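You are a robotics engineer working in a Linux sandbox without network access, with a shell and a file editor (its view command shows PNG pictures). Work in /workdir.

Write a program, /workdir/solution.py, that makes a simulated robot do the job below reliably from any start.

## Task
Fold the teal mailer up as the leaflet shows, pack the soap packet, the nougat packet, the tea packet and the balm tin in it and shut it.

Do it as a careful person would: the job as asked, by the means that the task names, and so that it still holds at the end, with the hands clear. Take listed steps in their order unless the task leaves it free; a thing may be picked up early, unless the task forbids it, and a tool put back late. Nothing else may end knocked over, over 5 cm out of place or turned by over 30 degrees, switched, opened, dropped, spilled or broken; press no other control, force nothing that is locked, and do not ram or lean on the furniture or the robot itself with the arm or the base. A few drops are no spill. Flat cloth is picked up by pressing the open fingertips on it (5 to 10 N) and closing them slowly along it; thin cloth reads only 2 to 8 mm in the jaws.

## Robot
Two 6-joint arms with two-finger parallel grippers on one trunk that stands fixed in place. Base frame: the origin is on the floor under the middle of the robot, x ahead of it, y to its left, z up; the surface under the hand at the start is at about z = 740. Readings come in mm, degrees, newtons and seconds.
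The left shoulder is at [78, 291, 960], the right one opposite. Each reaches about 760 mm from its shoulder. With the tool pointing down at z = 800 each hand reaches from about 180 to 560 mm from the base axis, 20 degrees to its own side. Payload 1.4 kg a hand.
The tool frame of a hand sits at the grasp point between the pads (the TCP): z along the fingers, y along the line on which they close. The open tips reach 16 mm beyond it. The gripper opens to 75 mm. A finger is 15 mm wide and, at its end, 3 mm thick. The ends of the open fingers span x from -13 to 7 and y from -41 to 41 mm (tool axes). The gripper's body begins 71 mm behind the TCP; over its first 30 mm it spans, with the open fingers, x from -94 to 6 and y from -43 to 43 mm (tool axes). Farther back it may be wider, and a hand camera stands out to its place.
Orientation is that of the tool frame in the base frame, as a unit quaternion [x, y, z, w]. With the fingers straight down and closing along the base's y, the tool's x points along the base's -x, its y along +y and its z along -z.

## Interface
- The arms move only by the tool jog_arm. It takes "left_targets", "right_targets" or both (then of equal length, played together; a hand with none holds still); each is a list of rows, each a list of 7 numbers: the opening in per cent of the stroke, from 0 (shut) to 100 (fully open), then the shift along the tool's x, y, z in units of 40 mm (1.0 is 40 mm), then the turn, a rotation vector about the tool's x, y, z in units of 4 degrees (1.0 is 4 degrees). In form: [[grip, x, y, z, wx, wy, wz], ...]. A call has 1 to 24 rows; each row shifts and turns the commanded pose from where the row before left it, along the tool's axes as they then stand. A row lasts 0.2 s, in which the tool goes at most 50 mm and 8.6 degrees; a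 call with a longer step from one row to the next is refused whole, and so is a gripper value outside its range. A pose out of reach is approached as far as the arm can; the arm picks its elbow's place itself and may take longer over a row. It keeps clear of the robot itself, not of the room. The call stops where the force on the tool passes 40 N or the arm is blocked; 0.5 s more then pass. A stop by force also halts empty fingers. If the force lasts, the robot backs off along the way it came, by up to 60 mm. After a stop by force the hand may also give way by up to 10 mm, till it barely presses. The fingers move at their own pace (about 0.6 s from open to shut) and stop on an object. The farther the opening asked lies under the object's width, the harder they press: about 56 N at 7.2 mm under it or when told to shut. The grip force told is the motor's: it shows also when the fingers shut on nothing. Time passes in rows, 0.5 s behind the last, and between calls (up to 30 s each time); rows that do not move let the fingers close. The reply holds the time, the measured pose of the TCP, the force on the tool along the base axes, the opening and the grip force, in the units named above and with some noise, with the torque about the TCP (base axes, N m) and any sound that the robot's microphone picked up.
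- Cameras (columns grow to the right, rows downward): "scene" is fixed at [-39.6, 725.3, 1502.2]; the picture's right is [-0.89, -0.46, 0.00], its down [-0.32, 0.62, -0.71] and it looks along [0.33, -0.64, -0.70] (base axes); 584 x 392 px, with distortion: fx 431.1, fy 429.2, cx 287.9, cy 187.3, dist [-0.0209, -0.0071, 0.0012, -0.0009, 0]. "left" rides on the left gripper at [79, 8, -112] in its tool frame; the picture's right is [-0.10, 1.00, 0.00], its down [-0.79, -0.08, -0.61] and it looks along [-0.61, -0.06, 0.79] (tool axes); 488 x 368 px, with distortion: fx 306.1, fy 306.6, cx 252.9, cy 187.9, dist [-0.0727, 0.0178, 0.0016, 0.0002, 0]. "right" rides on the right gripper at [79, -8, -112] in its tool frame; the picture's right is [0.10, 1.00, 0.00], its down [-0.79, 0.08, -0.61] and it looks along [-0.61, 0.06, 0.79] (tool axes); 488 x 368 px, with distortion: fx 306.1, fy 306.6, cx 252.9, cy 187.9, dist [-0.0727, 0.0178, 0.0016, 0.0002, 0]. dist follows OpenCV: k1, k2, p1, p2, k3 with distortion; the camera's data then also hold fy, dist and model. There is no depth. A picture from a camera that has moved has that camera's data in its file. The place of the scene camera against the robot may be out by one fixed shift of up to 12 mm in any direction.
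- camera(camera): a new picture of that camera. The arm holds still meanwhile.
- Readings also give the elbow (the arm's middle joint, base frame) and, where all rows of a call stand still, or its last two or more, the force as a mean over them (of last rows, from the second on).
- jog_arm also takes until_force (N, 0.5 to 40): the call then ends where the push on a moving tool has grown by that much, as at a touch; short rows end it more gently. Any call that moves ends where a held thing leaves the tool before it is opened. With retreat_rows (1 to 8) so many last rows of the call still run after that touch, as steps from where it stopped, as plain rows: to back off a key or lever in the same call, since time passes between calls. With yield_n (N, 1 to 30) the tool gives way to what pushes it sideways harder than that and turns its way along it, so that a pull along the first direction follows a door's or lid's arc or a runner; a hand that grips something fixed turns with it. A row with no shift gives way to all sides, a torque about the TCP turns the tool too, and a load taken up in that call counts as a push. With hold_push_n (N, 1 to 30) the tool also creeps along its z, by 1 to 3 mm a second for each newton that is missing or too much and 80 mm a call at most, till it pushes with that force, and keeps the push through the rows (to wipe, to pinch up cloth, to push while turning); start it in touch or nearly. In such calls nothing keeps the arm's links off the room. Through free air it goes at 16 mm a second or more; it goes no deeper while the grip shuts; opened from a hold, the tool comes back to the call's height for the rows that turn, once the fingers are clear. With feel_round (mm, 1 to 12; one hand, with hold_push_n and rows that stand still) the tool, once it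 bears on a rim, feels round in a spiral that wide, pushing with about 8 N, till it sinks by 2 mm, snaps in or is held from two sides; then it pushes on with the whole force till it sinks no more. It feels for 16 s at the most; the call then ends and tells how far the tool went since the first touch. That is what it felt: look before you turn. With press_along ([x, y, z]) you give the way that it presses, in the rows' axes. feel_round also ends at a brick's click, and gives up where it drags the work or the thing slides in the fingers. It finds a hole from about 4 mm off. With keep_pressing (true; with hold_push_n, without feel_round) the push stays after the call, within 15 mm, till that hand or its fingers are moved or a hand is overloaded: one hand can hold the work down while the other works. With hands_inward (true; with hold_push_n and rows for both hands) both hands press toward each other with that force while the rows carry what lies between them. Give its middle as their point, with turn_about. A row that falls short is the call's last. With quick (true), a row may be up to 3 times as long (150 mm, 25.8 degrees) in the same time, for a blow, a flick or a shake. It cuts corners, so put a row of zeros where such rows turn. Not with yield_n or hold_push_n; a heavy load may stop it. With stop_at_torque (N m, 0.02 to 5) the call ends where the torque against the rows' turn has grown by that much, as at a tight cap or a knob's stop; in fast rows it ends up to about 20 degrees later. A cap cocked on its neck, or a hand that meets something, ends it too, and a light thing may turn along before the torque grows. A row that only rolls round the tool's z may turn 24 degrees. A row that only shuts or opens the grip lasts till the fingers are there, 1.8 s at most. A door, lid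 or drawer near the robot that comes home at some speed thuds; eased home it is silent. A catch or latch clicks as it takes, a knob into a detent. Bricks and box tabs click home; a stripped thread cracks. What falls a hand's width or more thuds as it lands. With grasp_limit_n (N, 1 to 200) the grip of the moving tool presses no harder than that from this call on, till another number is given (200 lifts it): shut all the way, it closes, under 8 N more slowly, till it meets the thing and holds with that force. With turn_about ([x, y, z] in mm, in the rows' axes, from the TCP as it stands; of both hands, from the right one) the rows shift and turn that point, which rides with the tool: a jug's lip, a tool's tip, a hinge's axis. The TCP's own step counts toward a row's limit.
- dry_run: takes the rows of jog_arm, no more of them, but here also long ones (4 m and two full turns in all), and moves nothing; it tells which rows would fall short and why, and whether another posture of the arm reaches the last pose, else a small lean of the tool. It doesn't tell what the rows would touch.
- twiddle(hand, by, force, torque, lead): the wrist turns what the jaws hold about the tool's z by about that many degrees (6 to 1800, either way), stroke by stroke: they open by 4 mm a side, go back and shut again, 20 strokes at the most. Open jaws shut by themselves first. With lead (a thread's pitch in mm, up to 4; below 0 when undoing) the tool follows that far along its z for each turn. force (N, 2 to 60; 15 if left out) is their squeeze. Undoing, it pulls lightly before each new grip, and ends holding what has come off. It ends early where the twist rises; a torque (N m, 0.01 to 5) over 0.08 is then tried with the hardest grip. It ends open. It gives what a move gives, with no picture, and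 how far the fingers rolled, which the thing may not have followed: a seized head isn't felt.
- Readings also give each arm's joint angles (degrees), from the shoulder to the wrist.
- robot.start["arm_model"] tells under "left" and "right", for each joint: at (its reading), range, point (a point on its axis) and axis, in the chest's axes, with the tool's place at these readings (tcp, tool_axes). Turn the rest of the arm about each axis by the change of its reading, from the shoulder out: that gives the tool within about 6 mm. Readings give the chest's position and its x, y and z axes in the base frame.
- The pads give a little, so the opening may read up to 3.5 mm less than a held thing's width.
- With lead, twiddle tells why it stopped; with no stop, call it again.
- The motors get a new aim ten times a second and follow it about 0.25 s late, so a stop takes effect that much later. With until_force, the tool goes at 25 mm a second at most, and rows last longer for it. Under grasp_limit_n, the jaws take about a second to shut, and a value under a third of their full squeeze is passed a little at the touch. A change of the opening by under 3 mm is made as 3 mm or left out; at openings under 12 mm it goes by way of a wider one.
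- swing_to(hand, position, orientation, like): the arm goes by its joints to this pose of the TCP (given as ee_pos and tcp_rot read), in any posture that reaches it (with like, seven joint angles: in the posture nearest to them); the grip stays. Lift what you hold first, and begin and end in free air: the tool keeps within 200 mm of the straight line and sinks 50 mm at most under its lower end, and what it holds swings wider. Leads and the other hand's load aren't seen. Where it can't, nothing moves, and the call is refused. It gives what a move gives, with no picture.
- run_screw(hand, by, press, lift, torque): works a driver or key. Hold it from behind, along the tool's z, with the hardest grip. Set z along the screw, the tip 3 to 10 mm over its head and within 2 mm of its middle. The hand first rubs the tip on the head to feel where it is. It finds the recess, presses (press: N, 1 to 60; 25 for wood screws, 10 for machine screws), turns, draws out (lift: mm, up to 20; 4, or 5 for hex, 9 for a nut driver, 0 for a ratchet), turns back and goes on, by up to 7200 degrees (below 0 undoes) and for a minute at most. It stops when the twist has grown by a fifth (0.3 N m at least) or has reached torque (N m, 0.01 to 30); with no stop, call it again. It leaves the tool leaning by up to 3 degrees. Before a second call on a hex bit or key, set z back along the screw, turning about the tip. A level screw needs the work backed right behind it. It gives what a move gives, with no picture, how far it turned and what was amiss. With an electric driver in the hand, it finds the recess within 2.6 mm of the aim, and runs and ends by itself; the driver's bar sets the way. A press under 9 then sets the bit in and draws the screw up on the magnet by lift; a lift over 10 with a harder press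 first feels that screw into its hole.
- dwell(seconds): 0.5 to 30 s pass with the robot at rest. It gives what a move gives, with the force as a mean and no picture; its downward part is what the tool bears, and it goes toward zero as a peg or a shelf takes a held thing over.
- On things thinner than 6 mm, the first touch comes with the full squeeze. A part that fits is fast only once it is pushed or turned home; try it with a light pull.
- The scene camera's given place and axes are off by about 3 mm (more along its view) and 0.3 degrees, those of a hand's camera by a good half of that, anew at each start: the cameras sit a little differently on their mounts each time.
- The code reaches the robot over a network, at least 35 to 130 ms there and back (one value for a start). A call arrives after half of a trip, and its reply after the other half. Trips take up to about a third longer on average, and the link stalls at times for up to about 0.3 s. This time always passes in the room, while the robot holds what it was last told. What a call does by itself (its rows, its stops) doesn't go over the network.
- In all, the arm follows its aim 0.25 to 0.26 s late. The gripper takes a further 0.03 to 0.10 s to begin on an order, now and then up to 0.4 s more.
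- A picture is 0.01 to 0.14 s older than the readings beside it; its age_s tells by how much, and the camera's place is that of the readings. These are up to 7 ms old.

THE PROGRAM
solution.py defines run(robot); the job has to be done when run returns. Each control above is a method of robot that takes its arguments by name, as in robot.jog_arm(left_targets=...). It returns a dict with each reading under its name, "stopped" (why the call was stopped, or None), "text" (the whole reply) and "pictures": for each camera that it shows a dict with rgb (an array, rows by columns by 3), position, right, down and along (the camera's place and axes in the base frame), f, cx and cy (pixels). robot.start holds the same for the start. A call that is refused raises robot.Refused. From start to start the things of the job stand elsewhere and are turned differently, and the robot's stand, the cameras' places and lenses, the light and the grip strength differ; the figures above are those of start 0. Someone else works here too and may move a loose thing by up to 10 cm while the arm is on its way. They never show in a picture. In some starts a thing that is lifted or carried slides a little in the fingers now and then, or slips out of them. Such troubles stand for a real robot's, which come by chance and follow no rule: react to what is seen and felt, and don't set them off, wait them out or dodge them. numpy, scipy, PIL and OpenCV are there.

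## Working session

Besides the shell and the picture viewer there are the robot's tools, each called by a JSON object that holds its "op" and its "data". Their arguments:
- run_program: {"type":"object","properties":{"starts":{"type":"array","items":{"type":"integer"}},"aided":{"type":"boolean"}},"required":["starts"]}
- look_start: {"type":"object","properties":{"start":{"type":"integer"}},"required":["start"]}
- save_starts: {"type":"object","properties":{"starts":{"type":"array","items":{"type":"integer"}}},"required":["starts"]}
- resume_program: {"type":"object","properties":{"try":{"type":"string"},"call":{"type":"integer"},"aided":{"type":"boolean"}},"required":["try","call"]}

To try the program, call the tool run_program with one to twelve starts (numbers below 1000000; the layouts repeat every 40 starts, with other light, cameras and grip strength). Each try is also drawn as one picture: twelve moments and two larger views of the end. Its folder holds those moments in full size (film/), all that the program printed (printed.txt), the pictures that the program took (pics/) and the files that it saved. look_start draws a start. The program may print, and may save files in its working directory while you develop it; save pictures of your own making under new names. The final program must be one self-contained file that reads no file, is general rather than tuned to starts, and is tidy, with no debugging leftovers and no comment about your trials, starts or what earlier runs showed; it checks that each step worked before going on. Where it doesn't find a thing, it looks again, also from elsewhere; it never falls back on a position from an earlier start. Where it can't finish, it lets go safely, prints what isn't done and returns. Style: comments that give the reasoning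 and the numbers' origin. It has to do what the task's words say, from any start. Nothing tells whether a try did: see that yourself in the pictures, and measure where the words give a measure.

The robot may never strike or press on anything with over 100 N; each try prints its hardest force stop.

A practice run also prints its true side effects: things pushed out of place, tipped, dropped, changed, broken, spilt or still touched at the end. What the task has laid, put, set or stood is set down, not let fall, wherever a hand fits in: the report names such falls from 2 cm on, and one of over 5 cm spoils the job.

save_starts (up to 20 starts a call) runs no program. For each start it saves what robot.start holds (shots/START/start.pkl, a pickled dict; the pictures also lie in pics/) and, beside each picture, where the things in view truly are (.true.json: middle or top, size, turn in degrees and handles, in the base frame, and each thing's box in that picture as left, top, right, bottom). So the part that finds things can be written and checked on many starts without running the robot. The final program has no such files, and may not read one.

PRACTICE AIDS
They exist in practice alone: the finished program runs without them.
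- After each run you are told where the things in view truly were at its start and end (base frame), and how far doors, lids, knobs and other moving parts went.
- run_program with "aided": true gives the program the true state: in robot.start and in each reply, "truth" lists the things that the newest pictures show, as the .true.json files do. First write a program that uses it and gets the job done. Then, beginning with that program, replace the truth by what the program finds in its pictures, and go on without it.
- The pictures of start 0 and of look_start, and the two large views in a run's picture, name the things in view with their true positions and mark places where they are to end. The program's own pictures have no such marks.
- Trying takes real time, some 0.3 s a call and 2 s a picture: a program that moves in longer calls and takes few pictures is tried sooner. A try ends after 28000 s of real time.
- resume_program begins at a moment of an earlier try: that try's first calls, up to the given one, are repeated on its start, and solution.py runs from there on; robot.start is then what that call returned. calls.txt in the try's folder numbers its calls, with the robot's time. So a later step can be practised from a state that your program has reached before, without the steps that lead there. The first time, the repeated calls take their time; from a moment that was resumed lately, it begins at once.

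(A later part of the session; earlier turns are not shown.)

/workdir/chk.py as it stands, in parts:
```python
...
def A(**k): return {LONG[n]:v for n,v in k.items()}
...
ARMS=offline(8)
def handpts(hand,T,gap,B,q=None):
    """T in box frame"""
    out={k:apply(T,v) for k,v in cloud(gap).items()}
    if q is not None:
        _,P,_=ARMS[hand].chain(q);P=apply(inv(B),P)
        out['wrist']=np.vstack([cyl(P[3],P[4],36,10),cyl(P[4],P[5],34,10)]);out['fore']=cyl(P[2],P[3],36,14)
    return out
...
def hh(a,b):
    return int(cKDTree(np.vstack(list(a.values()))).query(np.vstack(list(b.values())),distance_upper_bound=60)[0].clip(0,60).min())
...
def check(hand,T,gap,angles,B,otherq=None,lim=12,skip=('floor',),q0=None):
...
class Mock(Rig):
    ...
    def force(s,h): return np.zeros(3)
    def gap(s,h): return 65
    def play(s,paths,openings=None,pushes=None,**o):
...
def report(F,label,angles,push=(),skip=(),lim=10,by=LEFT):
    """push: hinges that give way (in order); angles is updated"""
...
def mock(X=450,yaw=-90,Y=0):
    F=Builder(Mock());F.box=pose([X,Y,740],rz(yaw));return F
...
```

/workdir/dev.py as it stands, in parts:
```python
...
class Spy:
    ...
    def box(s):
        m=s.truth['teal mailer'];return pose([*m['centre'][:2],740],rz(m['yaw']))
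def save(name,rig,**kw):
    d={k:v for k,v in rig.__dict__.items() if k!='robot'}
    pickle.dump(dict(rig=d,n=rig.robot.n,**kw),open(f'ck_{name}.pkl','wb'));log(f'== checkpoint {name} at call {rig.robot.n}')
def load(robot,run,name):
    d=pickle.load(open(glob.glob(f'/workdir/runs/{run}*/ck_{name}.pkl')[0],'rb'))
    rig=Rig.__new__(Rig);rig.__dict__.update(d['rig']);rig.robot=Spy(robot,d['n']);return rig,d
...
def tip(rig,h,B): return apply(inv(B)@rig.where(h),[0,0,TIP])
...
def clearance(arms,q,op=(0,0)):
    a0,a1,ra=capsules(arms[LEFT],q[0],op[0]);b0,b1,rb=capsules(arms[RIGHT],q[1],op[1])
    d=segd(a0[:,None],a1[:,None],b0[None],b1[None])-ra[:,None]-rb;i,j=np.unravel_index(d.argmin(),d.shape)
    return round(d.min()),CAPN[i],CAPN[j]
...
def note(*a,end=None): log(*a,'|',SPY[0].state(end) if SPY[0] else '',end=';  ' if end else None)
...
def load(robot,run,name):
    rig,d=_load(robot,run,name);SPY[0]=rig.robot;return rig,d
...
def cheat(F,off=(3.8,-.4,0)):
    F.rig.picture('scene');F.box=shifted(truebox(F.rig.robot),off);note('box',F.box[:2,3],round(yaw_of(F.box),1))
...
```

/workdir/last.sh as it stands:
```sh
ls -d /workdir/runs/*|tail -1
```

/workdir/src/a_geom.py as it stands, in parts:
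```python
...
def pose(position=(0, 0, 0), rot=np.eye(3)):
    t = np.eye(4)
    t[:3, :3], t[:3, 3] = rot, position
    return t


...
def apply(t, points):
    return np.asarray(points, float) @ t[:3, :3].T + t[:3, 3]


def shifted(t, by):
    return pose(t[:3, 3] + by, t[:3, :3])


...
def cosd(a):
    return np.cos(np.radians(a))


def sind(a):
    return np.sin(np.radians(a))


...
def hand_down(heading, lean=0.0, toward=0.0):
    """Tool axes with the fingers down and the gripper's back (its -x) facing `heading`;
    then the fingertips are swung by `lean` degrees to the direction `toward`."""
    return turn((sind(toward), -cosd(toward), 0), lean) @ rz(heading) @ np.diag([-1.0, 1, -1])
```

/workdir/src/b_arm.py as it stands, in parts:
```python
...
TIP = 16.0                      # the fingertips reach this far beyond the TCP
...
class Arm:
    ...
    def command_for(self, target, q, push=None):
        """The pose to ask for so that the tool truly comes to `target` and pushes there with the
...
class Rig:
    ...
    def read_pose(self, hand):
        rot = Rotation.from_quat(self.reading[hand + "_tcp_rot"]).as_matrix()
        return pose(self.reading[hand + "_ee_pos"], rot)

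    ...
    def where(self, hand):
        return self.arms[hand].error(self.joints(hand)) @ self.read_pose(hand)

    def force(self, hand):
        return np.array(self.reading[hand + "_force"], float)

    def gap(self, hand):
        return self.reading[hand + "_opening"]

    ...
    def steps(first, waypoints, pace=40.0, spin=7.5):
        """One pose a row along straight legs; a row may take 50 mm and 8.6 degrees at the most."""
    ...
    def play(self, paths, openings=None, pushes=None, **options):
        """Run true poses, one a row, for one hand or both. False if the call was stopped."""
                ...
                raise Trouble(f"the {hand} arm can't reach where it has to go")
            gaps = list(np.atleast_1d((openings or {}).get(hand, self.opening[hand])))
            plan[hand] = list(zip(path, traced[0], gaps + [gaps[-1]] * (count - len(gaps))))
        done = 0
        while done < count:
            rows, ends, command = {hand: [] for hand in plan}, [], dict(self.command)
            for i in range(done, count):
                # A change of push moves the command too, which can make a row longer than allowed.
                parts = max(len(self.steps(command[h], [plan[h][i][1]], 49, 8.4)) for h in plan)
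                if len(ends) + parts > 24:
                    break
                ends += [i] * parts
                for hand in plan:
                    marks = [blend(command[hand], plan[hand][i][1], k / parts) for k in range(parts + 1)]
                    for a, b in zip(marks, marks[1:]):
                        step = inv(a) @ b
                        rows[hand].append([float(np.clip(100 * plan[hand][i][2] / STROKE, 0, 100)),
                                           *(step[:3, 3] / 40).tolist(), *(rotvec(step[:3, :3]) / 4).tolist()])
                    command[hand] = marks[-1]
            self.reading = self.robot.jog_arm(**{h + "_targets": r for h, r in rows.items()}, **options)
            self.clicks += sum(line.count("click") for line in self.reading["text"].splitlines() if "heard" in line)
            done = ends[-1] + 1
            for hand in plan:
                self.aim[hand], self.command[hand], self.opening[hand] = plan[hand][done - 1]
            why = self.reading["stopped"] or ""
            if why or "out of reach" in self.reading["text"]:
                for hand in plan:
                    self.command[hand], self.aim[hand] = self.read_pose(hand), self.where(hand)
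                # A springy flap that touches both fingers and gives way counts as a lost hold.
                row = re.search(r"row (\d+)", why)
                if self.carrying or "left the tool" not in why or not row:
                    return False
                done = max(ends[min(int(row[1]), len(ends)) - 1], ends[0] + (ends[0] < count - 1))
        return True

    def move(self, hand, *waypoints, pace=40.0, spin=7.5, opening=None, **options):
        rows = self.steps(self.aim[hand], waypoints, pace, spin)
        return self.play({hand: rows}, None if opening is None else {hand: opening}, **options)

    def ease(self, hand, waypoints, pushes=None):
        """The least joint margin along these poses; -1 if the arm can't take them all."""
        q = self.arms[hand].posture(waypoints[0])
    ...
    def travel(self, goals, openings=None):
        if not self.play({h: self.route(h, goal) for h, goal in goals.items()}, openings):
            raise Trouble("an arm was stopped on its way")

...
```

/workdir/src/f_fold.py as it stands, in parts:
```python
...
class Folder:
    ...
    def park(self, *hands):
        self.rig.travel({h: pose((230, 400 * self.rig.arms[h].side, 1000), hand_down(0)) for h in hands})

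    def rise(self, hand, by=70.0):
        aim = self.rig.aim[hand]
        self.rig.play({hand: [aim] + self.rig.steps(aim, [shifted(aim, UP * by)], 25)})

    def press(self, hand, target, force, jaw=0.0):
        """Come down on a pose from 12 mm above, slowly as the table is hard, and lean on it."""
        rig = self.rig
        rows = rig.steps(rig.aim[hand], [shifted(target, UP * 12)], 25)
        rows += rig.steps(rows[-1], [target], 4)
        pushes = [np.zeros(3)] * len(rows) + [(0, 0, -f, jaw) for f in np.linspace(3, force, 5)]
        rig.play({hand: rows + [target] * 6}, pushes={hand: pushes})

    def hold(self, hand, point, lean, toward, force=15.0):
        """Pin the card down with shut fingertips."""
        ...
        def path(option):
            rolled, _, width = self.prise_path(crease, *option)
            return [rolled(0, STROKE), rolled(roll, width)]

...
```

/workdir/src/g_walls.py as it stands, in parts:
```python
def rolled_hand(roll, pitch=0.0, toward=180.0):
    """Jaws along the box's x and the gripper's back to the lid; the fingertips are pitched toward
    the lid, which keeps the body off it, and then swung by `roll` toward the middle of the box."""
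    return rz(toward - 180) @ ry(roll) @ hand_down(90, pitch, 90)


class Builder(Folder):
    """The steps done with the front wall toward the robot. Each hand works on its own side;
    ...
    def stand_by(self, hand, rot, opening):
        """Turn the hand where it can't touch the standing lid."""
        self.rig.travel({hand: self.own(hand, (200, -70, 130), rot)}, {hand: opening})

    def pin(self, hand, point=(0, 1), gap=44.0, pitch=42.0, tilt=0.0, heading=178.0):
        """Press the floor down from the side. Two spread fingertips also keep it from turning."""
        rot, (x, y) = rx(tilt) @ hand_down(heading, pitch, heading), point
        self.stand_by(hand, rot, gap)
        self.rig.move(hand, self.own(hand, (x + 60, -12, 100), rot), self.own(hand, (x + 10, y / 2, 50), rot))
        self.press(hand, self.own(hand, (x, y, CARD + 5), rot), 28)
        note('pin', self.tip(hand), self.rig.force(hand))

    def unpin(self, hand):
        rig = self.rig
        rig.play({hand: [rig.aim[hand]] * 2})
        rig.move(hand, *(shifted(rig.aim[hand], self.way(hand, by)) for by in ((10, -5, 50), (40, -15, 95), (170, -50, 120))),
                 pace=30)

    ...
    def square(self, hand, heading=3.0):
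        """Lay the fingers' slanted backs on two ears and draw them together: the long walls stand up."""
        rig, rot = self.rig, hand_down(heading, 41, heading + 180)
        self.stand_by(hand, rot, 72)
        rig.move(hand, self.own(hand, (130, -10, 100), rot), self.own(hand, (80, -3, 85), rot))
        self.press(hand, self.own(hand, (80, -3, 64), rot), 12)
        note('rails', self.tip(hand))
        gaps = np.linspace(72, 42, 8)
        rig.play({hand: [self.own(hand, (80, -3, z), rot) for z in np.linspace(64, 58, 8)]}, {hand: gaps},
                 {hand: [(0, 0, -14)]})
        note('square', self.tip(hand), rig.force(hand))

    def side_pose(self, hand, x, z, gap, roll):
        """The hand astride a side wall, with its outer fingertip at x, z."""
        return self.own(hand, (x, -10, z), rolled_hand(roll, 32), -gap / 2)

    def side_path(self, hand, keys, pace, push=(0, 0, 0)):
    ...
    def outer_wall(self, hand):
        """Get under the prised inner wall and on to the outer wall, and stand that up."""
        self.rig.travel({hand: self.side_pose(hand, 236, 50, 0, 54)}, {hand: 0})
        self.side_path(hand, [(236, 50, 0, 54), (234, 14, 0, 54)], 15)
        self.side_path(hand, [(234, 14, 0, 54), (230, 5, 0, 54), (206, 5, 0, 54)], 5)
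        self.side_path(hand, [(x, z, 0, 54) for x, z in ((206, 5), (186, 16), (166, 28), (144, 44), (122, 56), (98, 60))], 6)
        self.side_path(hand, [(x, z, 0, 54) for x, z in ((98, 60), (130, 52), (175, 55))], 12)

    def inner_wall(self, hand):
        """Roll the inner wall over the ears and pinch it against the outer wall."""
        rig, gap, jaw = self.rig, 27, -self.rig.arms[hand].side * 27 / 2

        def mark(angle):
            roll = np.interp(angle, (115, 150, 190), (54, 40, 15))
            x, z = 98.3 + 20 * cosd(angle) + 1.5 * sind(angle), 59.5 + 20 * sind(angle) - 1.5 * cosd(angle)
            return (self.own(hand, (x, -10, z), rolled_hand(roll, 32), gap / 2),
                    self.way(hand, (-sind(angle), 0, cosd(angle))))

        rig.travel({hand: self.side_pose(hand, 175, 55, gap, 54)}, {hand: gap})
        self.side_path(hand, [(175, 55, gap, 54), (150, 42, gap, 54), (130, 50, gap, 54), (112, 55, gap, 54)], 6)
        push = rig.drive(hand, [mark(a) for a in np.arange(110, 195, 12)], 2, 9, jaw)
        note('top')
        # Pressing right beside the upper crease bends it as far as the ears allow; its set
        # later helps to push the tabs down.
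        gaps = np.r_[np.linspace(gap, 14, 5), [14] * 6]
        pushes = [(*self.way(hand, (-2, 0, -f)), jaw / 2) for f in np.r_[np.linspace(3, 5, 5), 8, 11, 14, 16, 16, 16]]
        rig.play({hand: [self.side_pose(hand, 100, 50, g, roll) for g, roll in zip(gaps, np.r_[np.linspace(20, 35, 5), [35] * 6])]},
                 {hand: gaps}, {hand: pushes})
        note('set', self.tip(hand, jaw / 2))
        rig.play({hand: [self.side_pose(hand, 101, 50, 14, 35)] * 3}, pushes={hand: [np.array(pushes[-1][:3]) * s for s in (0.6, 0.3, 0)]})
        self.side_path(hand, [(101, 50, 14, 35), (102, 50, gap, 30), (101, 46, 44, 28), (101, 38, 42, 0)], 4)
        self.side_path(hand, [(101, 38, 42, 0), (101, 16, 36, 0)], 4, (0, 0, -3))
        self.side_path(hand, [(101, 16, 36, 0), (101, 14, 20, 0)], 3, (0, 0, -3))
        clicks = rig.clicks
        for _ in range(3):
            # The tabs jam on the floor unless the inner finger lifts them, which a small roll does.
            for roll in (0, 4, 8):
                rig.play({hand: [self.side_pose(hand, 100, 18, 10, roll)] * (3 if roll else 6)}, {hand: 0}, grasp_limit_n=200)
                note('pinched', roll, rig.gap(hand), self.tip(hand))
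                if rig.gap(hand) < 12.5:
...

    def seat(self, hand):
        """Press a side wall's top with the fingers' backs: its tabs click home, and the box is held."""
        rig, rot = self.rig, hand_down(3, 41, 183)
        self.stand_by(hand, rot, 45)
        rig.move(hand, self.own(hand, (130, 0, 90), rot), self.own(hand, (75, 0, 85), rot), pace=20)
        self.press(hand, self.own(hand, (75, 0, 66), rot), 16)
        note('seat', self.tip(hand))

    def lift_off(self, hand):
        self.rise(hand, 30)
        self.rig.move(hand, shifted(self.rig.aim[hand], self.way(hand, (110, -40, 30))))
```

{"op": "resume_program", "data": {"try": "056_start8", "call": 236, "aided": true}}

```text
start 8: the program ran to its end; ended at 422 s after 9 calls; force stops 0; side effects: welcome mailer right side is still touched; welcome mailer right inner is still touched; welcome mailer left front ear is still touched; welcome mailer left back ear is still touched; picture: runs/059_start8/film.png
truly, at the start (base frame, mm): teal mailer middle [376.0, -87.0, 741.0], turned -10.0 degrees; soap packet middle [225.0, 265.0, 751.0], turned -72.0 degrees; teal mailer inside top [376.0, -83.0, 743.0], turned -10.0 degrees; nougat packet middle [215.0, 170.0, 750.0], turned 69.0 degrees; tea packet middle [242.0, -246.0, 751.0], turned 179.0 degrees; balm tin middle [375.0, -298.0, 751.0], turned 119.0 degrees; teal mailer left lid wing middle [299.0, 100.0, 741.0], turned to 0.0 degrees (shut 90.0, open 0.0); teal mailer lid middle [405.0, 80.0, 741.0], turned to -0.0 degrees (shut 90.0, open 0.0); teal mailer left back ear middle [273.0, 17.0, 741.0], turned to 0.0 degrees (shut 90.0, open 0.0); teal mailer tuck flap middle [419.0, 159.0, 741.0], turned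 to -0.0 degrees (shut 90.0, open 0.0); teal mailer back wall middle [391.0, -2.0, 741.0], turned to -0.0 degrees (shut 90.0, open 0.0); teal mailer left outer wall middle [250.0, -64.0, 741.0], turned to -0.0 degrees (shut 90.0, open 0.0); teal mailer left front ear middle [243.0, -148.0, 741.0], turned to -0.0 degrees (shut 90.0, open 0.0); teal mailer left wall top middle [218.0, -59.0, 741.0], turned to 0.0 degrees (shut 90.0, open 0.0); teal mailer front wall middle [361.0, -171.0, 741.0], turned to 0.0 degrees (shut 90.0, open 0.0); teal mailer left inner wall middle [187.0, -53.0, 741.0], turned to 0.0 degrees (shut 90.0, open 0.0)
truly, at the end (base frame, mm): teal mailer middle [434.0, -4.0, 742.0], turned -91.0 degrees; soap packet middle [225.0, 265.0, 751.0], turned -72.0 degrees; teal mailer inside top [438.0, -4.0, 743.0], turned -91.0 degrees; nougat packet middle [215.0, 170.0, 750.0], turned 69.0 degrees; tea packet middle [242.0, -246.0, 751.0], turned 179.0 degrees; teal mailer right inner wall middle [432.0, -96.0, 773.0], turned to 110.7 degrees (shut 90.0, open 0.0); teal mailer right outer wall middle [432.0, -102.0, 771.0], turned to 90.0 degrees (shut 90.0, open 0.0); teal mailer right wall top middle [432.0, -99.0, 801.0], turned to 69.4 degrees (shut 90.0, open 0.0); teal mailer right front ear middle [401.0, -98.0, 769.0], turned to 89.6 degrees (shut 90.0, open 0.0); teal mailer right back ear middle [466.0, -99.0, 772.0], turned to 89.6 degrees (shut 90.0, open 0.0); teal mailer left front ear middle [404.0, 100.0, 769.0], turned to 70.3 degrees (shut 90.0, open 0.0); teal mailer left back ear middle [473.0, 101.0, 771.0], turned to 65.8 degrees (shut 90.0, open 0.0); teal mailer left outer wall middle [436.0, 124.0, 742.0], turned to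 0.2 degrees (shut 90.0, open 0.0); teal mailer left lid wing middle [505.0, 103.0, 855.0], turned to 0.1 degrees (shut 90.0, open 0.0); teal mailer left wall top middle [437.0, 156.0, 742.0], turned to 1.0 degrees (shut 90.0, open 0.0); teal mailer left inner wall middle [438.0, 186.0, 752.0], turned to 19.4 degrees (shut 90.0, open 0.0)
truly, parts that move: teal mailer left lid wing turns from 90 (shut) to 0 (open) degrees: 0 at the start, 0 to 0.1 on the way, 0.1 at the end; teal mailer lid turns from 90 (shut) to 0 (open) degrees: -0 at the start, -0 to -0 on the way, -0 at the end; teal mailer left back ear turns from 90 (shut) to 0 (open) degrees: 0 at the start, 0 to 66.6 on the way, 65.8 at the end; teal mailer tuck flap turns from 90 (shut) to 0 (open) degrees: -0 at the start, -0 to -0 on the way, -0 at the end; teal mailer back wall turns from 90 (shut) to 0 (open) degrees: -0 at the start, -0 to -0 on the way, -0 at the end; teal mailer left outer wall turns from 90 (shut) to 0 (open) degrees: -0 at the start, -0 to 0.2 on the way, 0.2 at the end; teal mailer left front ear turns from 90 (shut) to 0 (open) degrees: -0 at the start, -0 to 70.7 on the way, 70.3 at the end; teal mailer left wall top turns from 90 (shut) to 0 (open) degrees: 0 at the start, 0 to 1 on the way, 1 at the end
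```

```bash
cd /workdir && cat $(sh last.sh)/log.txt | cut -c1-200
```

```text
lim 9.0 18.8 [97.6 -2.5 29.1] [ 1.9  2.  -0.3] 90.1 65.9 113.9 0 [-1.3 33.7]
f 8 9.0 18.8 [97.6 -4.  27.7] [2.2 0.9 9.3] 90.1 66.0 113.9 0 [-1.5 33.6]
f 14 9.0 18.8 [97.8 -5.9 26.5] [ 1.8  1.8 13.2] 90.1 66.1 113.8 0 [-1.4 33.4]
f 18 9.0 19.6 [99.5 -5.6 25.7] [ 0.   0.  15.2] 90.1 66.3 113.6 0 [-1.2 33.3]
f 21 9.0 19.3 [100.7  -8.5  24. ] [ 2.   1.2 16.9] 90.1 66.5 113.4 0 [-1.  32.8]
f 24 9.0 18.8 [100.8  -8.9  23.5] [ 1.3  0.4 20.2] 90.1 67.3 112.6 0 [-0.9 32.8]
f 27 9.0 18.7 [102.3  -9.3  20.8] [ 2.  -0.2 21.8] 90.0 68.2 111.8 0 [-0.8 32.4]
f 30 9.4 21.8 [103.  -10.8  17. ] [-1.7  1.1 24.5] 90.0 69.0 111.0 0 [-0.8 32.2]
unload 9.0 18.6 [97.3 -4.7 26.1] [-0.4 -1.4  0.2] 90.0 69.4 110.7 0 [ 0.7 33.3]
wall 20
```

```bash
cd /workdir && cat > t3.py <<'E'
from chk import *
F=mock(438);a=A(B=88,F=88,T=10,lbe=70,lfe=75,rbe=90,rfe=90,li=22,ro=90,rt=70,ri=110)
for y,z,pitch in((-10,22,32),(-22,30,32),(-25,36,36),(-32,36,25)):
  T=F.own(RIGHT,(95,y,z),rolled_hand(0,pitch));qr,s=check(RIGHT,inv(F.box)@T,9,a,F.box,skip=('floor','ro','rt','ri','rfe','rbe'));print('R',y,z,pitch,s)
  for ty,hd,lean in((35,-15,41),(40,-20,41),(30,-10,41),(40,-18,47)):
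    TL=F.own(LEFT,(-94,ty,66),hand_down(hd,lean,hd+180))
    ql,s=check(LEFT,inv(F.box)@TL,0,a,F.box,qr,skip=('floor','ro','rt','ri','rfe','rbe'))
    qp=ARMS[LEFT].command_for(TL,ql,(0,0,-14))[1] if ql is not None else None
    print('   L',ty,hd,lean,s,None if ql is None else (clearance(ARMS,(qp,qr),(0,9)),hh(handpts(LEFT,inv(F.box)@TL,0,F.box,ql),handpts(RIGHT,inv(F.box)@T,9,F.box,qr))))
E
python t3.py
```

```text
R -10 22 32 m58 
   L 35 -15 41 UNREACH lid:fin-=9 lid:rail=0 T:rail=10 T:cam=1 None
   L 40 -20 41 UNREACH lid:fin-=8 lid:rail=0 T:rail=11 T:cam=0 rw:fin-=11 None
   L 30 -10 41 UNREACH B:rail=11 lid:fin-=9 lid:rail=0 T:rail=10 T:cam=5 None
   L 40 -18 47 UNREACH lid:fin-=8 lid:rail=0 T:cam=0 None
R -22 30 32 m56 F:fin+=6 F:fin-=8
   L 35 -15 41 UNREACH lid:fin-=9 lid:rail=0 T:rail=10 T:cam=1 None
   L 40 -20 41 UNREACH lid:fin-=8 lid:rail=0 T:rail=11 T:cam=0 rw:fin-=11 None
   L 30 -10 41 UNREACH B:rail=11 lid:fin-=9 lid:rail=0 T:rail=10 T:cam=5 None
   L 40 -18 47 UNREACH lid:fin-=8 lid:rail=0 T:cam=0 None
R -25 36 36 m51 F:fin+=5 F:fin-=6
   L 35 -15 41 UNREACH lid:fin-=9 lid:rail=0 T:rail=10 T:cam=1 None
   L 40 -20 41 UNREACH lid:fin-=8 lid:rail=0 T:rail=11 T:cam=0 rw:fin-=11 None
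   L 30 -10 41 UNREACH B:rail=11 lid:fin-=9 lid:rail=0 T:rail=10 T:cam=5 None
   L 40 -18 47 UNREACH lid:fin-=8 lid:rail=0 T:cam=0 None
R -32 36 25 m61 F:fin+=5 F:fin-=7
   L 35 -15 41 UNREACH lid:fin-=9 lid:rail=0 T:rail=10 T:cam=1 None
   L 40 -20 41 UNREACH lid:fin-=8 lid:rail=0 T:rail=11 T:cam=0 rw:fin-=11 None
   L 30 -10 41 UNREACH B:rail=11 lid:fin-=9 lid:rail=0 T:rail=10 T:cam=5 None
   L 40 -18 47 UNREACH lid:fin-=8 lid:rail=0 T:cam=0 None
```

```bash
cd /workdir && python - <<'E'
s=open('src/b_arm.py').read()
a=s.index('            why = self.reading["stopped"] or ""');b=s.index("    def move(self")
s=s[:a]+'''            why = self.reading["stopped"] or ""
            if why or "out of reach" in self.reading["text"]:
                # A stop sets both hands' commands back to where they stand, which ends their push.
                # A springy flap that touches both fingers and gives way counts as a lost hold.
                row = re.search(r"row (\\d+)", why)
                harmless = row and "left the tool" in why and not self.carrying
                for hand in HANDS:
                    if harmless and hand not in plan:
                        plan[hand] = [(self.aim[hand], self.command[hand], self.opening[hand])] * count
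                    if why or hand in plan:
                        self.command[hand], self.aim[hand] = self.read_pose(hand), self.where(hand)
                if not harmless:
                    return False
                done = max(ends[min(int(row[1]), len(ends)) - 1], ends[0] + (ends[0] < count - 1))
        return True

'''+s[b:]
s=s.replace("parts = max(len(self.steps(command[h], [plan[h][i][1]], 49, 8.4)) for h in plan)","parts = max(len(self.steps(command[h], [plan[h][i][1]], 49 if ends or not done else 20, 8.4))\n                            for h in plan)") if False else s
open('src/b_arm.py','w').write(s)
s=open('src/g_walls.py').read()
s=s.replace("8, 11, 14, 16, 16, 16]]","8, 12, 16, 20, 22, 22]]")
a=s.index("        self.side_path(hand, [(101, 38, 42, 0), (101, 16");b=s.index("    def seat(")
s=s[:a]+'''        self.side_path(hand, [(101, 38, 42, 0), (101, 20, 36, 0)], 4, (0, 0, -2))
        self.side_path(hand, [(101, 20, 36, 0), (101, 18, 20, 0)], 3, (0, 0, -1))
        clicks = rig.clicks
        # The tabs jam on the floor unless the inner finger lifts them, which a small roll does.
        for roll in (0, 4, 8):
            rig.play({hand: [self.side_pose(hand, 100, 16, 10, roll)] * (3 if roll else 6)}, {hand: 0})
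            note('pinched', roll, rig.gap(hand), self.tip(hand))
            if rig.gap(hand) < 12.5:
                break
        for _ in range(3):
            self.side_path(hand, [(101.5, 16, 13, 0), (101.5, 30, 13, 0)], 5)
            rig.play({hand: [self.side_pose(hand, 100, 30, 10, -1)] * 4}, {hand: 0})
            note('again', rig.gap(hand))
            # A light pinch sliding down the wall draws the tabs into their slots.
            rig.play({hand: [rig.aim[hand]] * 3}, grasp_limit_n=4)
            note('light', rig.gap(hand))
            rig.play({hand: [self.side_pose(hand, 100, z, 10, roll) for z, roll in zip(np.linspace(29, 11, 12), (0, -2, -2, 0) * 3)]},
                     pushes={hand: [(0, 0, -f) for f in (2, 4, 6)]})
            note('slid', self.tip(hand), rig.gap(hand))
            rig.play({hand: [self.side_pose(hand, 100, 14, 10, 0)] * 2}, grasp_limit_n=200)
            if rig.clicks > clicks:
                break
        rig.play({hand: [rig.aim[hand]] * 4}, {hand: [13, 16, 22, 30]})
        self.rise(hand, 60)
        note('off')
        return rig.clicks - clicks

'''+s[b:]
open('src/g_walls.py','w').write(s)
E
cat > solution.py <<'E'
import sys; sys.path.insert(0,'/workdir')
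from dev import *
@guarded
def run(robot):
    rig,d=load(robot,'058','square');spy=rig.robot;F=Builder(rig);F.box=d['B']
    F.inner_wall(RIGHT);F.seat(RIGHT);assert rig.clicks;F.lift_off(LEFT);cheat(F);save('seat',rig,B=F.box)
    F.outer_wall(LEFT);F.inner_wall(LEFT);F.seat(LEFT);F.lift_off(LEFT);F.lift_off(RIGHT);F.park(*HANDS);cheat(F);save('side2',rig,B=F.box)
E
```

```text
(no output)
```

{"op": "resume_program", "data": {"try": "058_start8", "call": 220, "aided": true}}

```text
start 8: the program ran to its end; ended at 524 s after 79 calls; force stops 0; side effects: none; picture: runs/060_start8/film.png
truly, at the start (base frame, mm): teal mailer middle [376.0, -87.0, 741.0], turned -10.0 degrees; soap packet middle [225.0, 265.0, 751.0], turned -72.0 degrees; teal mailer inside top [376.0, -83.0, 743.0], turned -10.0 degrees; nougat packet middle [215.0, 170.0, 750.0], turned 69.0 degrees; tea packet middle [242.0, -246.0, 751.0], turned 179.0 degrees; balm tin middle [375.0, -298.0, 751.0], turned 119.0 degrees; teal mailer left lid wing middle [299.0, 100.0, 741.0], turned to 0.0 degrees (shut 90.0, open 0.0); teal mailer lid middle [405.0, 80.0, 741.0], turned to -0.0 degrees (shut 90.0, open 0.0); teal mailer left back ear middle [273.0, 17.0, 741.0], turned to 0.0 degrees (shut 90.0, open 0.0); teal mailer tuck flap middle [419.0, 159.0, 741.0], turned to -0.0 degrees (shut 90.0, open 0.0); teal mailer back wall middle [391.0, -2.0, 741.0], turned to -0.0 degrees (shut 90.0, open 0.0); teal mailer left outer wall middle [250.0, -64.0, 741.0], turned to -0.0 degrees (shut 90.0, open 0.0); teal mailer left front ear middle [243.0, -148.0, 741.0], turned to -0.0 degrees (shut 90.0, open 0.0); teal mailer left wall top middle [218.0, -59.0, 741.0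], turned to 0.0 degrees (shut 90.0, open 0.0); teal mailer front wall middle [361.0, -171.0, 741.0], turned to 0.0 degrees (shut 90.0, open 0.0); teal mailer left inner wall middle [187.0, -53.0, 741.0], turned to 0.0 degrees (shut 90.0, open 0.0)
truly, at the end (base frame, mm): teal mailer middle [442.0, 1.0, 741.0], turned -92.0 degrees; soap packet middle [225.0, 265.0, 751.0], turned -72.0 degrees; teal mailer inside top [446.0, 1.0, 743.0], turned -92.0 degrees; nougat packet middle [215.0, 170.0, 750.0], turned 69.0 degrees; tea packet middle [242.0, -246.0, 751.0], turned 179.0 degrees; balm tin middle [381.0, -279.0, 751.0], turned 118.0 degrees; teal mailer left front ear middle [413.0, 103.0, 769.0], turned to 74.7 degrees (shut 90.0, open 0.0); teal mailer right wall top middle [440.0, -94.0, 799.0], turned to 93.7 degrees (shut 90.0, open 0.0); teal mailer right lid wing middle [500.0, -109.0, 855.0], turned to 0.0 degrees (shut 90.0, open 0.0); teal mailer right front ear middle [409.0, -93.0, 769.0], turned to 89.5 degrees (shut 90.0, open 0.0); teal mailer right outer wall middle [440.0, -98.0, 771.0], turned to 89.5 degrees (shut 90.0, open 0.0); teal mailer left outer wall middle [446.0, 128.0, 742.0], turned to 0.1 degrees (shut 90.0, open 0.0); teal mailer right inner wall middle [440.0, -91.0, 771.0], turned to 85.5 degrees (shut 90.0, open 0.0)
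truly, parts that move: teal mailer left lid wing turns from 90 (shut) to 0 (open) degrees: 0 at the start, 0 to 0.1 on the way, 0.1 at the end; teal mailer lid turns from 90 (shut) to 0 (open) degrees: -0 at the start, -0.7 to -0 on the way, -0.6 at the end; teal mailer left back ear turns from 90 (shut) to 0 (open) degrees: 0 at the start, 0 to 73.9 on the way, 68.5 at the end; teal mailer tuck flap turns from 90 (shut) to 0 (open) degrees: -0 at the start, -0 to -0 on the way, -0 at the end; teal mailer back wall turns from 90 (shut) to 0 (open) degrees: -0 at the start, -0 to 89 on the way, 88.2 at the end; teal mailer left outer wall turns from 90 (shut) to 0 (open) degrees: -0 at the start, -0 to 10.8 on the way, 0.1 at the end; teal mailer left front ear turns from 90 (shut) to 0 (open) degrees: -0 at the start, -0 to 91 on the way, 74.7 at the end; teal mailer left wall top turns from 90 (shut) to 0 (open) degrees: 0 at the start, 0 to 19.6 on the way, 7.6 at the end
```

```bash
cd /workdir && cat $(sh last.sh)/log.txt | cut -c1-170 | sed 's/; the commanded pose.*//'
```

```text
    [112.  55.  27.  54.] [116. -11.  52.] 26.9 | #222 lfe=74 rfe=89 lbe=70 rbe=89 ro=88 rt=2 ri=22 x=437 yaw=-90
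top | #231 ro=90 rt=71 ri=40
   #232 stopped: stopped in row 7 (right hand): the held thing left the tool
set [ 92.6 -10.3  53.2] | #233 lfe=70 lbe=68 ro=86 rt=91 ri=27 x=439 y=4
    [101.  38.  42.   0.] [99. -9. 40.] 44.1 | #235 rt=84 ri=43
    [101.  20.  36.   0.] [ 98. -12.  19.] 37.1 | #236 ro=89 rt=97 ri=51
    [101.  18.  20.   0.] [ 97. -12.  19.] 21.1 | #237 rt=87 ri=78
pinched 0 8.6 [ 91.7 -11.   19.2] | #238 lbe=66 rt=70 ri=110
    [101.5  30.   13.    0. ] [ 99. -12.  23.] 12.9 | #239 lfe=68
again 8.6 | #240 lfe=67 lbe=64 lo=2
light 9.4 | #241 tilt=2
   #242 heard: click, click
slid [ 93.3 -13.6  10.9] 9.4 | #242 lfe=63 lbe=59 rt=80 ri=100 tilt=0
off | #245 y=2
seat [80.9 -3.3 56.2] | #248 lfe=60 lbe=55 rt=93 ri=88
box [442.5   1.2] -90.4 | #251 F=89 B=89 li=19
== checkpoint seat at call 251
    [234.  14.   0.  54.] [-238.  -14.   13.] 0.0 | #253 rt=94 ri=86
    [206.   5.   0.  54.] [-214.  -11.    4.] 0.0 | #254 
    [98. 60.  0. 54.] [-151.    1.   26.] 0.0 | #255 lfe=64 lo=11 lt=20 li=41 ro=90 x=444 y=-8 yaw=-92 tilt=2
    [175.  55.   0.  54.] [-181.  -15.   43.] 0.0 | #256 lt=11 li=29 x=441 yaw=-89 tilt=0
    [112.  55.  27.  54.] [-124.   -9.   46.] 26.9 | #258 lbe=61 lo=9 lt=19 li=107
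top | #267 lfe=68 lbe=68 lo=0 lt=8 li=68
set [-89.5 -27.8  37.8] | #268 lfe=73
    [101.  38.  42.   0.] [-108.  -13.   32.] 43.7 | #270 
    [101.  20.  36.   0.] [-108.  -17.   10.] 36.3 | #271 
    [101.  18.  20.   0.] [-108.  -15.    7.] 19.5 | #272 
pinched 0 2.0 [-89.4 -12.4   7.1] | #273 lfe=91 y=-4
    [101.5  30.   13.    0. ] [-105.  -15.   19.] 13.3 | #274 lfe=79
again 2.0 | #275 lfe=90 x=443 y=-2 yaw=-91
light 2.7 | #276 
slid [-93.  -10.6   9.1] 2.7 | #277 
    [101.5  30.   13.    0. ] [-105.  -15.   20.] 13.3 | #279 lfe=80
again 2.3 | #280 lfe=89 y=0
light 2.7 | #281 
slid [-95.3 -10.5   9.8] 3.1 | #282 
    [101.5  30.   13.    0. ] [-106.  -14.   20.] 13.3 | #284 lfe=80
again 2.3 | #285 lfe=90
light 2.7 | #286 
slid [-95.7 -10.9  10.5] 3.1 | #287 
off | #290 lfe=80
seat [-85.9  -2.4  49.6] | #293 
box [446.1   0.6] -91.5 | #299 lfe=75
== checkpoint side2 at call 299
wall 177
```

```bash
cd /workdir && python - <<'E'
s=open('src/b_arm.py').read()
a=s.index("                # A stop sets both hands'");b=s.index("    def move(self")
s=s[:a]+'''                # A springy flap that touches both fingers and gives way counts as a lost hold.
                row = re.search(r"row (\\d+)", why)
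                harmless = row and "left the tool" in why and not self.carrying
                # A stop sets the commands of both hands back to poses that aren't told.
                for hand in sorted(HANDS, key=lambda h: h in plan):
                    if hand in plan or not harmless:
                        self.command[hand], self.aim[hand] = self.read_pose(hand), self.where(hand)
                    self.restate(hand)
                if not harmless:
                    return False
                done = max(ends[min(int(row[1]), len(ends)) - 1], ends[0] + (ends[0] < count - 1))
        return True

    def restate(self, hand):
        command = self.command[hand]
        self.reading = self.robot.swing_to(hand=hand, position=command[:3, 3].tolist(),
                                           orientation=Rotation.from_matrix(command[:3, :3]).as_quat().tolist(),
                                           like=list(self.reading[hand + "_joint angles"]))
        note('   restated', hand, self.reading['time'], self.force(hand), self.reading['stopped'])

'''+s[b:]
open('src/b_arm.py','w').write(s)
s=open('src/g_walls.py').read()
a=s.index("        self.side_path(hand, [(x, z, 0, 54) for x, z in ((206, 5)");b=s.index("    def inner_wall")
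s=s[:a]+'''        # Along this arc the flap doesn't slide on the finger, and the lowest crease has the most leverage.
        arc = [(101 + 104 * cosd(a), 104 * sind(a), 0, 54) for a in np.linspace(3, 100, 10)]
        self.side_path(hand, arc, 8)
        self.side_path(hand, arc[:-5:-1] + [(190, 70, 0, 54)], 15)

'''+s[b:]
s=s.replace("self.rig.travel({hand: self.side_pose(hand, 236, 50, 0, 54)}, {hand: 0})\n        self.side_path(hand, [(236, 50, 0, 54), (234, 14, 0, 54)], 15)","self.rig.travel({hand: self.side_pose(hand, 236, 60, 0, 54)}, {hand: 0})\n        self.side_path(hand, [(236, 60, 0, 54), (234, 14, 0, 54)], 15)")
s=s.replace("rig.travel({hand: self.side_pose(hand, 175, 55, gap, 54)}, {hand: gap})\n        self.side_path(hand, [(175, 55, gap, 54),","rig.travel({hand: self.side_pose(hand, 235, 60, gap, 54)}, {hand: gap})\n        self.side_path(hand, [(235, 60, gap, 54), (200, 45, gap, 54)], 15)\n        self.side_path(hand, [(200, 45, gap, 54), (175, 42, gap, 54),")
s=s.replace('''    def unpin(self''','''    def pin_upright(self, hand):
        """Press the floor down from above, clear of a raised side wall."""
        rot = hand_down(3, 10, 183)
        self.stand_by(hand, rot, 44)
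        self.rig.move(hand, self.own(hand, (0, -5, 125), rot))
        self.press(hand, self.own(hand, (0, 0, CARD), rot), 20)
        note('pin', self.tip(hand), self.rig.force(hand))

    def unpin(self''')
s=s.replace("self.own(hand, (200, -70, 130), rot)","self.own(hand, (200, -70, 150), rot)")
s=s.replace("rig.move(hand, self.own(hand, (130, -10, 100), rot), self.own(hand, (80, -3, 85), rot))","rig.move(hand, self.own(hand, (80, -5, 125), rot))")
s=s.replace('''    def lift_off(self, hand):
        self.rise(hand, 30)
        self.rig.move(hand, shifted(self.rig.aim[hand], self.way(hand, (110, -40, 30))))''','''    def lift_off(self, hand):
        self.rise(hand, 125 - self.tip(hand)[2])
        self.rig.move(hand, self.box @ pose((200 * -self.rig.arms[hand].side, -70, 150)) @ pose(rot=self.box[:3, :3].T @ self.rig.aim[hand][:3, :3]) @ pose((0, 0, -TIP)))''')
open('src/g_walls.py','w').write(s)
E
cat > t3.py <<'E'
from chk import *
F=mock(438);a=A(B=75,F=75,T=10,lbe=74,lfe=80,rbe=74,rfe=80,li=20,ri=20)
F.stand_by(RIGHT,rolled_hand(52,0,160),0);F.pin(LEFT);F.rig.rec=[];F.outer_wall(RIGHT);report(F,'oR',a,push=['ro'],by=RIGHT)
a.update(A(ro=43,ri=21));F.unpin(LEFT);F.stand_by(LEFT,rolled_hand(54,32),0);F.pin_upright(RIGHT);report(F,'pin',a)
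F.outer_wall(LEFT);report(F,'oL',a,push=['lo'],by=LEFT)
a.update(A(lo=43,li=21));F.lift_off(RIGHT);F.square(LEFT);s=report(F,'sq',a)
a.update(A(B=88,F=88,ro=34,lo=20));F.inner_wall(RIGHT);s=report(F,'side',a,skip=['ro','rt','ri','rfe','rbe'])
a.update(A(ro=90,rt=90,ri=90));F.seat(RIGHT);F.lift_off(LEFT);report(F,'seat',a)
a.update(A(lo=40));F.inner_wall(LEFT);s=report(F,'side',a,skip=['lo','lt','li','lfe','lbe'])
E
sed -i 's/def gap(s,h): return 65/def gap(s,h): return 9\n    reading={"left_grasp_force":9,"right_grasp_force":9}/' chk.py; python t3.py
```

```text
oR: n=58 m=35 arm=(122, 'wrist', 'f+', 46) ro->95Traceback (most recent call last):
  File "/workdir/t3.py", line 4, in <module>
    a.update(A(ro=43,ri=21));F.unpin(LEFT);F.stand_by(LEFT,rolled_hand(54,32),0);F.pin_upright(RIGHT);report(F,'pin',a)
                                                                                 ~~~~~~~~~~~~~^^^^^^^
  File "/workdir/src/g_walls.py", line 47, in pin_upright
    self.rig.move(hand, self.own(hand, (0, -5, 125), rot))
    ~~~~~~~~~~~~~^^^^^^^^^^^^^^^^^^^^^^^^^^^^^^^^^^^^^^^^^
  File "/workdir/src/b_arm.py", line 221, in move
    return self.play({hand: rows}, None if opening is None else {hand: opening}, **options)
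           ~~~~~~~~~^^^^^^^^^^^^^^^^^^^^^^^^^^^^^^^^^^^^^^^^^^^^^^^^^^^^^^^^^^^^^^^^^^^^^^^
  File "/workdir/chk.py", line 103, in play
    raise Trouble(f'{h} cant reach row {k}/{n} {apply(p[k-1],(0,0,16))} {ARMS[h].posture(p[k-1])}')
dev.Trouble: right cant reach row 6/6 [433.   0. 865.] None
```

```bash
cd /workdir && cat > t1.py <<'E'
from chk import *
F=mock(438);a=A(B=75,F=75,T=10,lbe=74,lfe=80,rbe=74,rfe=80,li=20,ri=21,ro=43)
for hd,lean,tw in((3,10,183),(10,10,190),(20,10,200),(20,15,180),(30,15,170),(45,15,150),(90,15,130),(90,25,140),(90,20,150)):
  print(hd,lean,tw,[check(RIGHT,inv(F.box)@F.own(RIGHT,(0,0,z),hand_down(hd,lean,tw)),44,a,F.box)[1] for z in(3,60,125)])
E
python t1.py
```

```text
3 10 183 ['PLATE/LIM rfe:fin-=0 rbe:fin+=0', 'PLATE/LIM ', 'PLATE/LIM ']
10 10 190 ['m7 B:fin+=4 lid:fin+=5 rfe:fin-=0 rbe:fin+=3 rbe:rail=11 rw:fin+=3 rw:rail=10', 'm7 ', 'm7 ']
20 10 200 ['m18 B:fin+=0 lid:fin+=0 lid:rail=0 lid:wrist=10 T:wrist=7 rfe:fin-=5 rbe:fin+=7 rbe:fin-=9 rw:fin+=0 rw:rail=0', 'm18 lid:fin+=3 lid:rail=9 rw:fin+=5 rw:rail=9', 'm18 ']
20 15 180 ['m18 B:fin+=0 B:rail=9 lid:fin+=0 lid:rail=0 rfe:fin-=0 rfe:rail=10 rbe:fin+=0 rbe:fin-=7 rbe:rail=5 rw:fin+=0 rw:rail=0', 'm18 lid:fin+=6 rw:fin+=6', 'm18 ']
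30 15 170 ['m28 B:fin+=0 lid:fin+=0 lid:rail=0 rfe:fin-=5 rbe:fin+=9 rbe:fin-=0 rbe:rail=8 rw:fin+=3 rw:rail=1', 'm28 lid:fin+=0 lid:rail=7 rw:fin+=10 rw:rail=10', 'm28 ']
45 15 150 ['m41 B:fin+=2 lid:fin+=0 lid:rail=0 rbe:fin-=0', 'm41 lid:fin+=1 lid:rail=7', 'm37 T:fin+=10']
90 15 130 ['m55 lid:fin+=4 lid:fin-=0 lid:rail=4', 'm46 ', 'm34 ']
90 25 140 ['m70 lid:fin-=5 lid:rail=10 rw:fin-=11', 'm64 ', 'm52 ']
90 20 150 ['m60 B:fin-=5 lid:fin+=2 lid:fin-=0 lid:rail=0', 'm52 lid:fin-=9', 'm40 ']
```

```bash
cd /workdir && python - <<'E'
s=open('src/g_walls.py').read()
a=s.index("        rot = hand_down(3, 10, 183)");b=s.index("    def unpin(")
s=s[:a]+'''        rot = rolled_hand(10, 30)
        self.stand_by(hand, rot, 0)
        self.rig.move(hand, self.own(hand, (10, -30, 125), rot), self.own(hand, (10, -5, 45), rot))
        self.press(hand, self.own(hand, (10, 0, CARD + 4), rot), 18)
        note('pin', self.tip(hand), self.rig.force(hand))

'''+s[b:]
a=s.index("    def lift_off(")
s=s[:a]+'''    def lift_off(self, hand):
        rig = self.rig
        rot, (x, y, _) = self.box[:3, :3].T @ rig.aim[hand][:3, :3], apply(inv(self.box) @ rig.aim[hand], (0, 0, TIP))
        rig.play({hand: [rig.aim[hand]] * 2})
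        rig.move(hand, self.at((x, y - 10, 125), rot), self.at((-200 * rig.arms[hand].side, -70, 150), rot), pace=30)
'''
open('src/g_walls.py','w').write(s)
E
python t3.py
```

```text
oR: n=58 m=35 arm=(122, 'wrist', 'f+', 46) ro->95
pin: n=54 m=29 arm=(169, 'g-', 'f+', 0)
oL: n=55 m=31 arm=(72, 'f-', 'wrist', 43) lo->95
sq: n=50 m=19 arm=(164, 'f-', 'rail', 0) L.li:tip=7@13 L.li:fin=0@31 L.lfe:tip=0@35 L.lfe:fin=0@46 L.lbe:tip=4@35 L.lbe:fin=0@35 L.li:rail=0@46 L.lt:fin=7@49
side: n=172 m=35 arm=(91, 'cam', 'rail', 69) R.F:fin=6@111
seat: n=46 m=18 arm=(125, 'cam', 'rail', 0) R.rw:fin=5@25 R.ro:fin=1@29 R.ro:tip=1@29 R.rt:tip=0@29 R.rt:fin=0@29 R.ri:tip=1@29 R.rfe:tip=6@29 R.rfe:fin=5@29 R.rbe:fin=4@29 R.ri:fin=4@29 R.rbe:tip=9@29 L.lfe:tip=0@36 L.lfe:fin=1@36 L.lbe:tip=4@36 L.lbe:fin=0@36 L.li:fin=0@36 L.li:rail=4@36 L.lw:fin=9@36
side: n=178 m=35 arm=(86, 'rail', 'cam', 75) L.F:fin=6@117
```

```bash
cd /workdir && cat > solution.py <<'E'
import sys; sys.path.insert(0,'/workdir')
from dev import *
@guarded
def run(robot):
    rig,d=load(robot,'051','ears');spy=rig.robot;F=Builder(rig);F.box=d['B']
    F.outer_wall(RIGHT);F.unpin(LEFT);F.stand_by(LEFT,rolled_hand(54,32),0);F.pin_upright(RIGHT);F.outer_wall(LEFT);F.lift_off(RIGHT)
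    F.square(LEFT);cheat(F);save('square',rig,B=F.box)
    F.inner_wall(RIGHT);F.seat(RIGHT);assert rig.clicks;F.lift_off(LEFT);cheat(F);save('seat',rig,B=F.box)
    F.inner_wall(LEFT);F.seat(LEFT);F.lift_off(LEFT);F.lift_off(RIGHT);F.park(*HANDS);cheat(F);save('side2',rig,B=F.box)
E
```

```text
(no output)
```

{"op": "resume_program", "data": {"try": "051_start8", "call": 208, "aided": true}}

```text
start 8: the program ran to its end; ended at 485 s after 66 calls; force stops 0; side effects: welcome mailer left side is still touched; welcome mailer left back ear is still touched; welcome mailer left inner is still touched; picture: runs/061_start8/film.png
truly, at the start (base frame, mm): teal mailer middle [376.0, -87.0, 741.0], turned -10.0 degrees; soap packet middle [225.0, 265.0, 751.0], turned -72.0 degrees; teal mailer inside top [376.0, -83.0, 743.0], turned -10.0 degrees; nougat packet middle [215.0, 170.0, 750.0], turned 69.0 degrees; tea packet middle [242.0, -246.0, 751.0], turned 179.0 degrees; balm tin middle [375.0, -298.0, 751.0], turned 119.0 degrees; teal mailer left lid wing middle [299.0, 100.0, 741.0], turned to 0.0 degrees (shut 90.0, open 0.0); teal mailer lid middle [405.0, 80.0, 741.0], turned to -0.0 degrees (shut 90.0, open 0.0); teal mailer left back ear middle [273.0, 17.0, 741.0], turned to 0.0 degrees (shut 90.0, open 0.0); teal mailer tuck flap middle [419.0, 159.0, 741.0], turned to -0.0 degrees (shut 90.0, open 0.0); teal mailer back wall middle [391.0, -2.0, 741.0], turned to -0.0 degrees (shut 90.0, open 0.0); teal mailer left outer wall middle [250.0, -64.0, 741.0], turned to -0.0 degrees (shut 90.0, open 0.0); teal mailer left front ear middle [243.0, -148.0, 741.0], turned to -0.0 degrees (shut 90.0, open 0.0); teal mailer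 left wall top middle [218.0, -59.0, 741.0], turned to 0.0 degrees (shut 90.0, open 0.0); teal mailer front wall middle [361.0, -171.0, 741.0], turned to 0.0 degrees (shut 90.0, open 0.0); teal mailer left inner wall middle [187.0, -53.0, 741.0], turned to 0.0 degrees (shut 90.0, open 0.0)
truly, at the end (base frame, mm): teal mailer middle [478.0, 22.0, 741.0], turned -70.0 degrees; soap packet middle [225.0, 265.0, 751.0], turned -72.0 degrees; teal mailer inside top [482.0, 23.0, 743.0], turned -70.0 degrees; nougat packet middle [215.0, 170.0, 750.0], turned 69.0 degrees; tea packet middle [242.0, -246.0, 751.0], turned 179.0 degrees; balm tin middle [381.0, -281.0, 751.0], turned 118.0 degrees; teal mailer left front ear middle [407.0, 102.0, 775.0], turned to 79.1 degrees (shut 90.0, open 0.0); teal mailer left outer wall middle [435.0, 142.0, 743.0], turned to 3.7 degrees (shut 90.0, open 0.0); teal mailer left wall top middle [424.0, 172.0, 745.0], turned to -0.5 degrees (shut 90.0, open 0.0); teal mailer right front ear middle [474.0, -85.0, 775.0], turned to 80.3 degrees (shut 90.0, open 0.0); teal mailer left back ear middle [484.0, 132.0, 776.0], turned to 74.5 degrees (shut 90.0, open 0.0); teal mailer left inner wall middle [414.0, 201.0, 755.0], turned to 15.4 degrees (shut 90.0, open 0.0); teal mailer right outer wall middle [518.0, -87.0, 765.0], turned to 53.1 degrees (shut 90.0, open 0.0); teal mailer right wall top middle [524.0, -105.0, 791.0], turned to 1.4 degrees (shut 90.0, open 0.0); teal mailer right inner wall middle [527.0, -114.0, 821.0], turned to 21.6 degrees (shut 90.0, open 0.0); teal mailer front wall middle [418.0, 0.0, 769.0], turned to 74.8 degrees (shut 90.0, open 0.0)
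truly, parts that move: teal mailer left lid wing turns from 90 (shut) to 0 (open) degrees: 0 at the start, 0 to 0.1 on the way, 0.1 at the end; teal mailer lid turns from 90 (shut) to 0 (open) degrees: -0 at the start, -0.3 to -0 on the way, -0.2 at the end; teal mailer left back ear turns from 90 (shut) to 0 (open) degrees: 0 at the start, 0 to 86.5 on the way, 74.5 at the end; teal mailer tuck flap turns from 90 (shut) to 0 (open) degrees: -0 at the start, -0 to 10.5 on the way, 10.5 at the end; teal mailer back wall turns from 90 (shut) to 0 (open) degrees: -0 at the start, -0 to 82.5 on the way, 70.9 at the end; teal mailer left outer wall turns from 90 (shut) to 0 (open) degrees: -0 at the start, -0 to 81.1 on the way, 3.7 at the end; teal mailer left front ear turns from 90 (shut) to 0 (open) degrees: -0 at the start, -0 to 86.4 on the way, 79.1 at the end; teal mailer left wall top turns from 90 (shut) to 0 (open) degrees: 0 at the start, -2.2 to 8.5 on the way, -0.5 at the end
```

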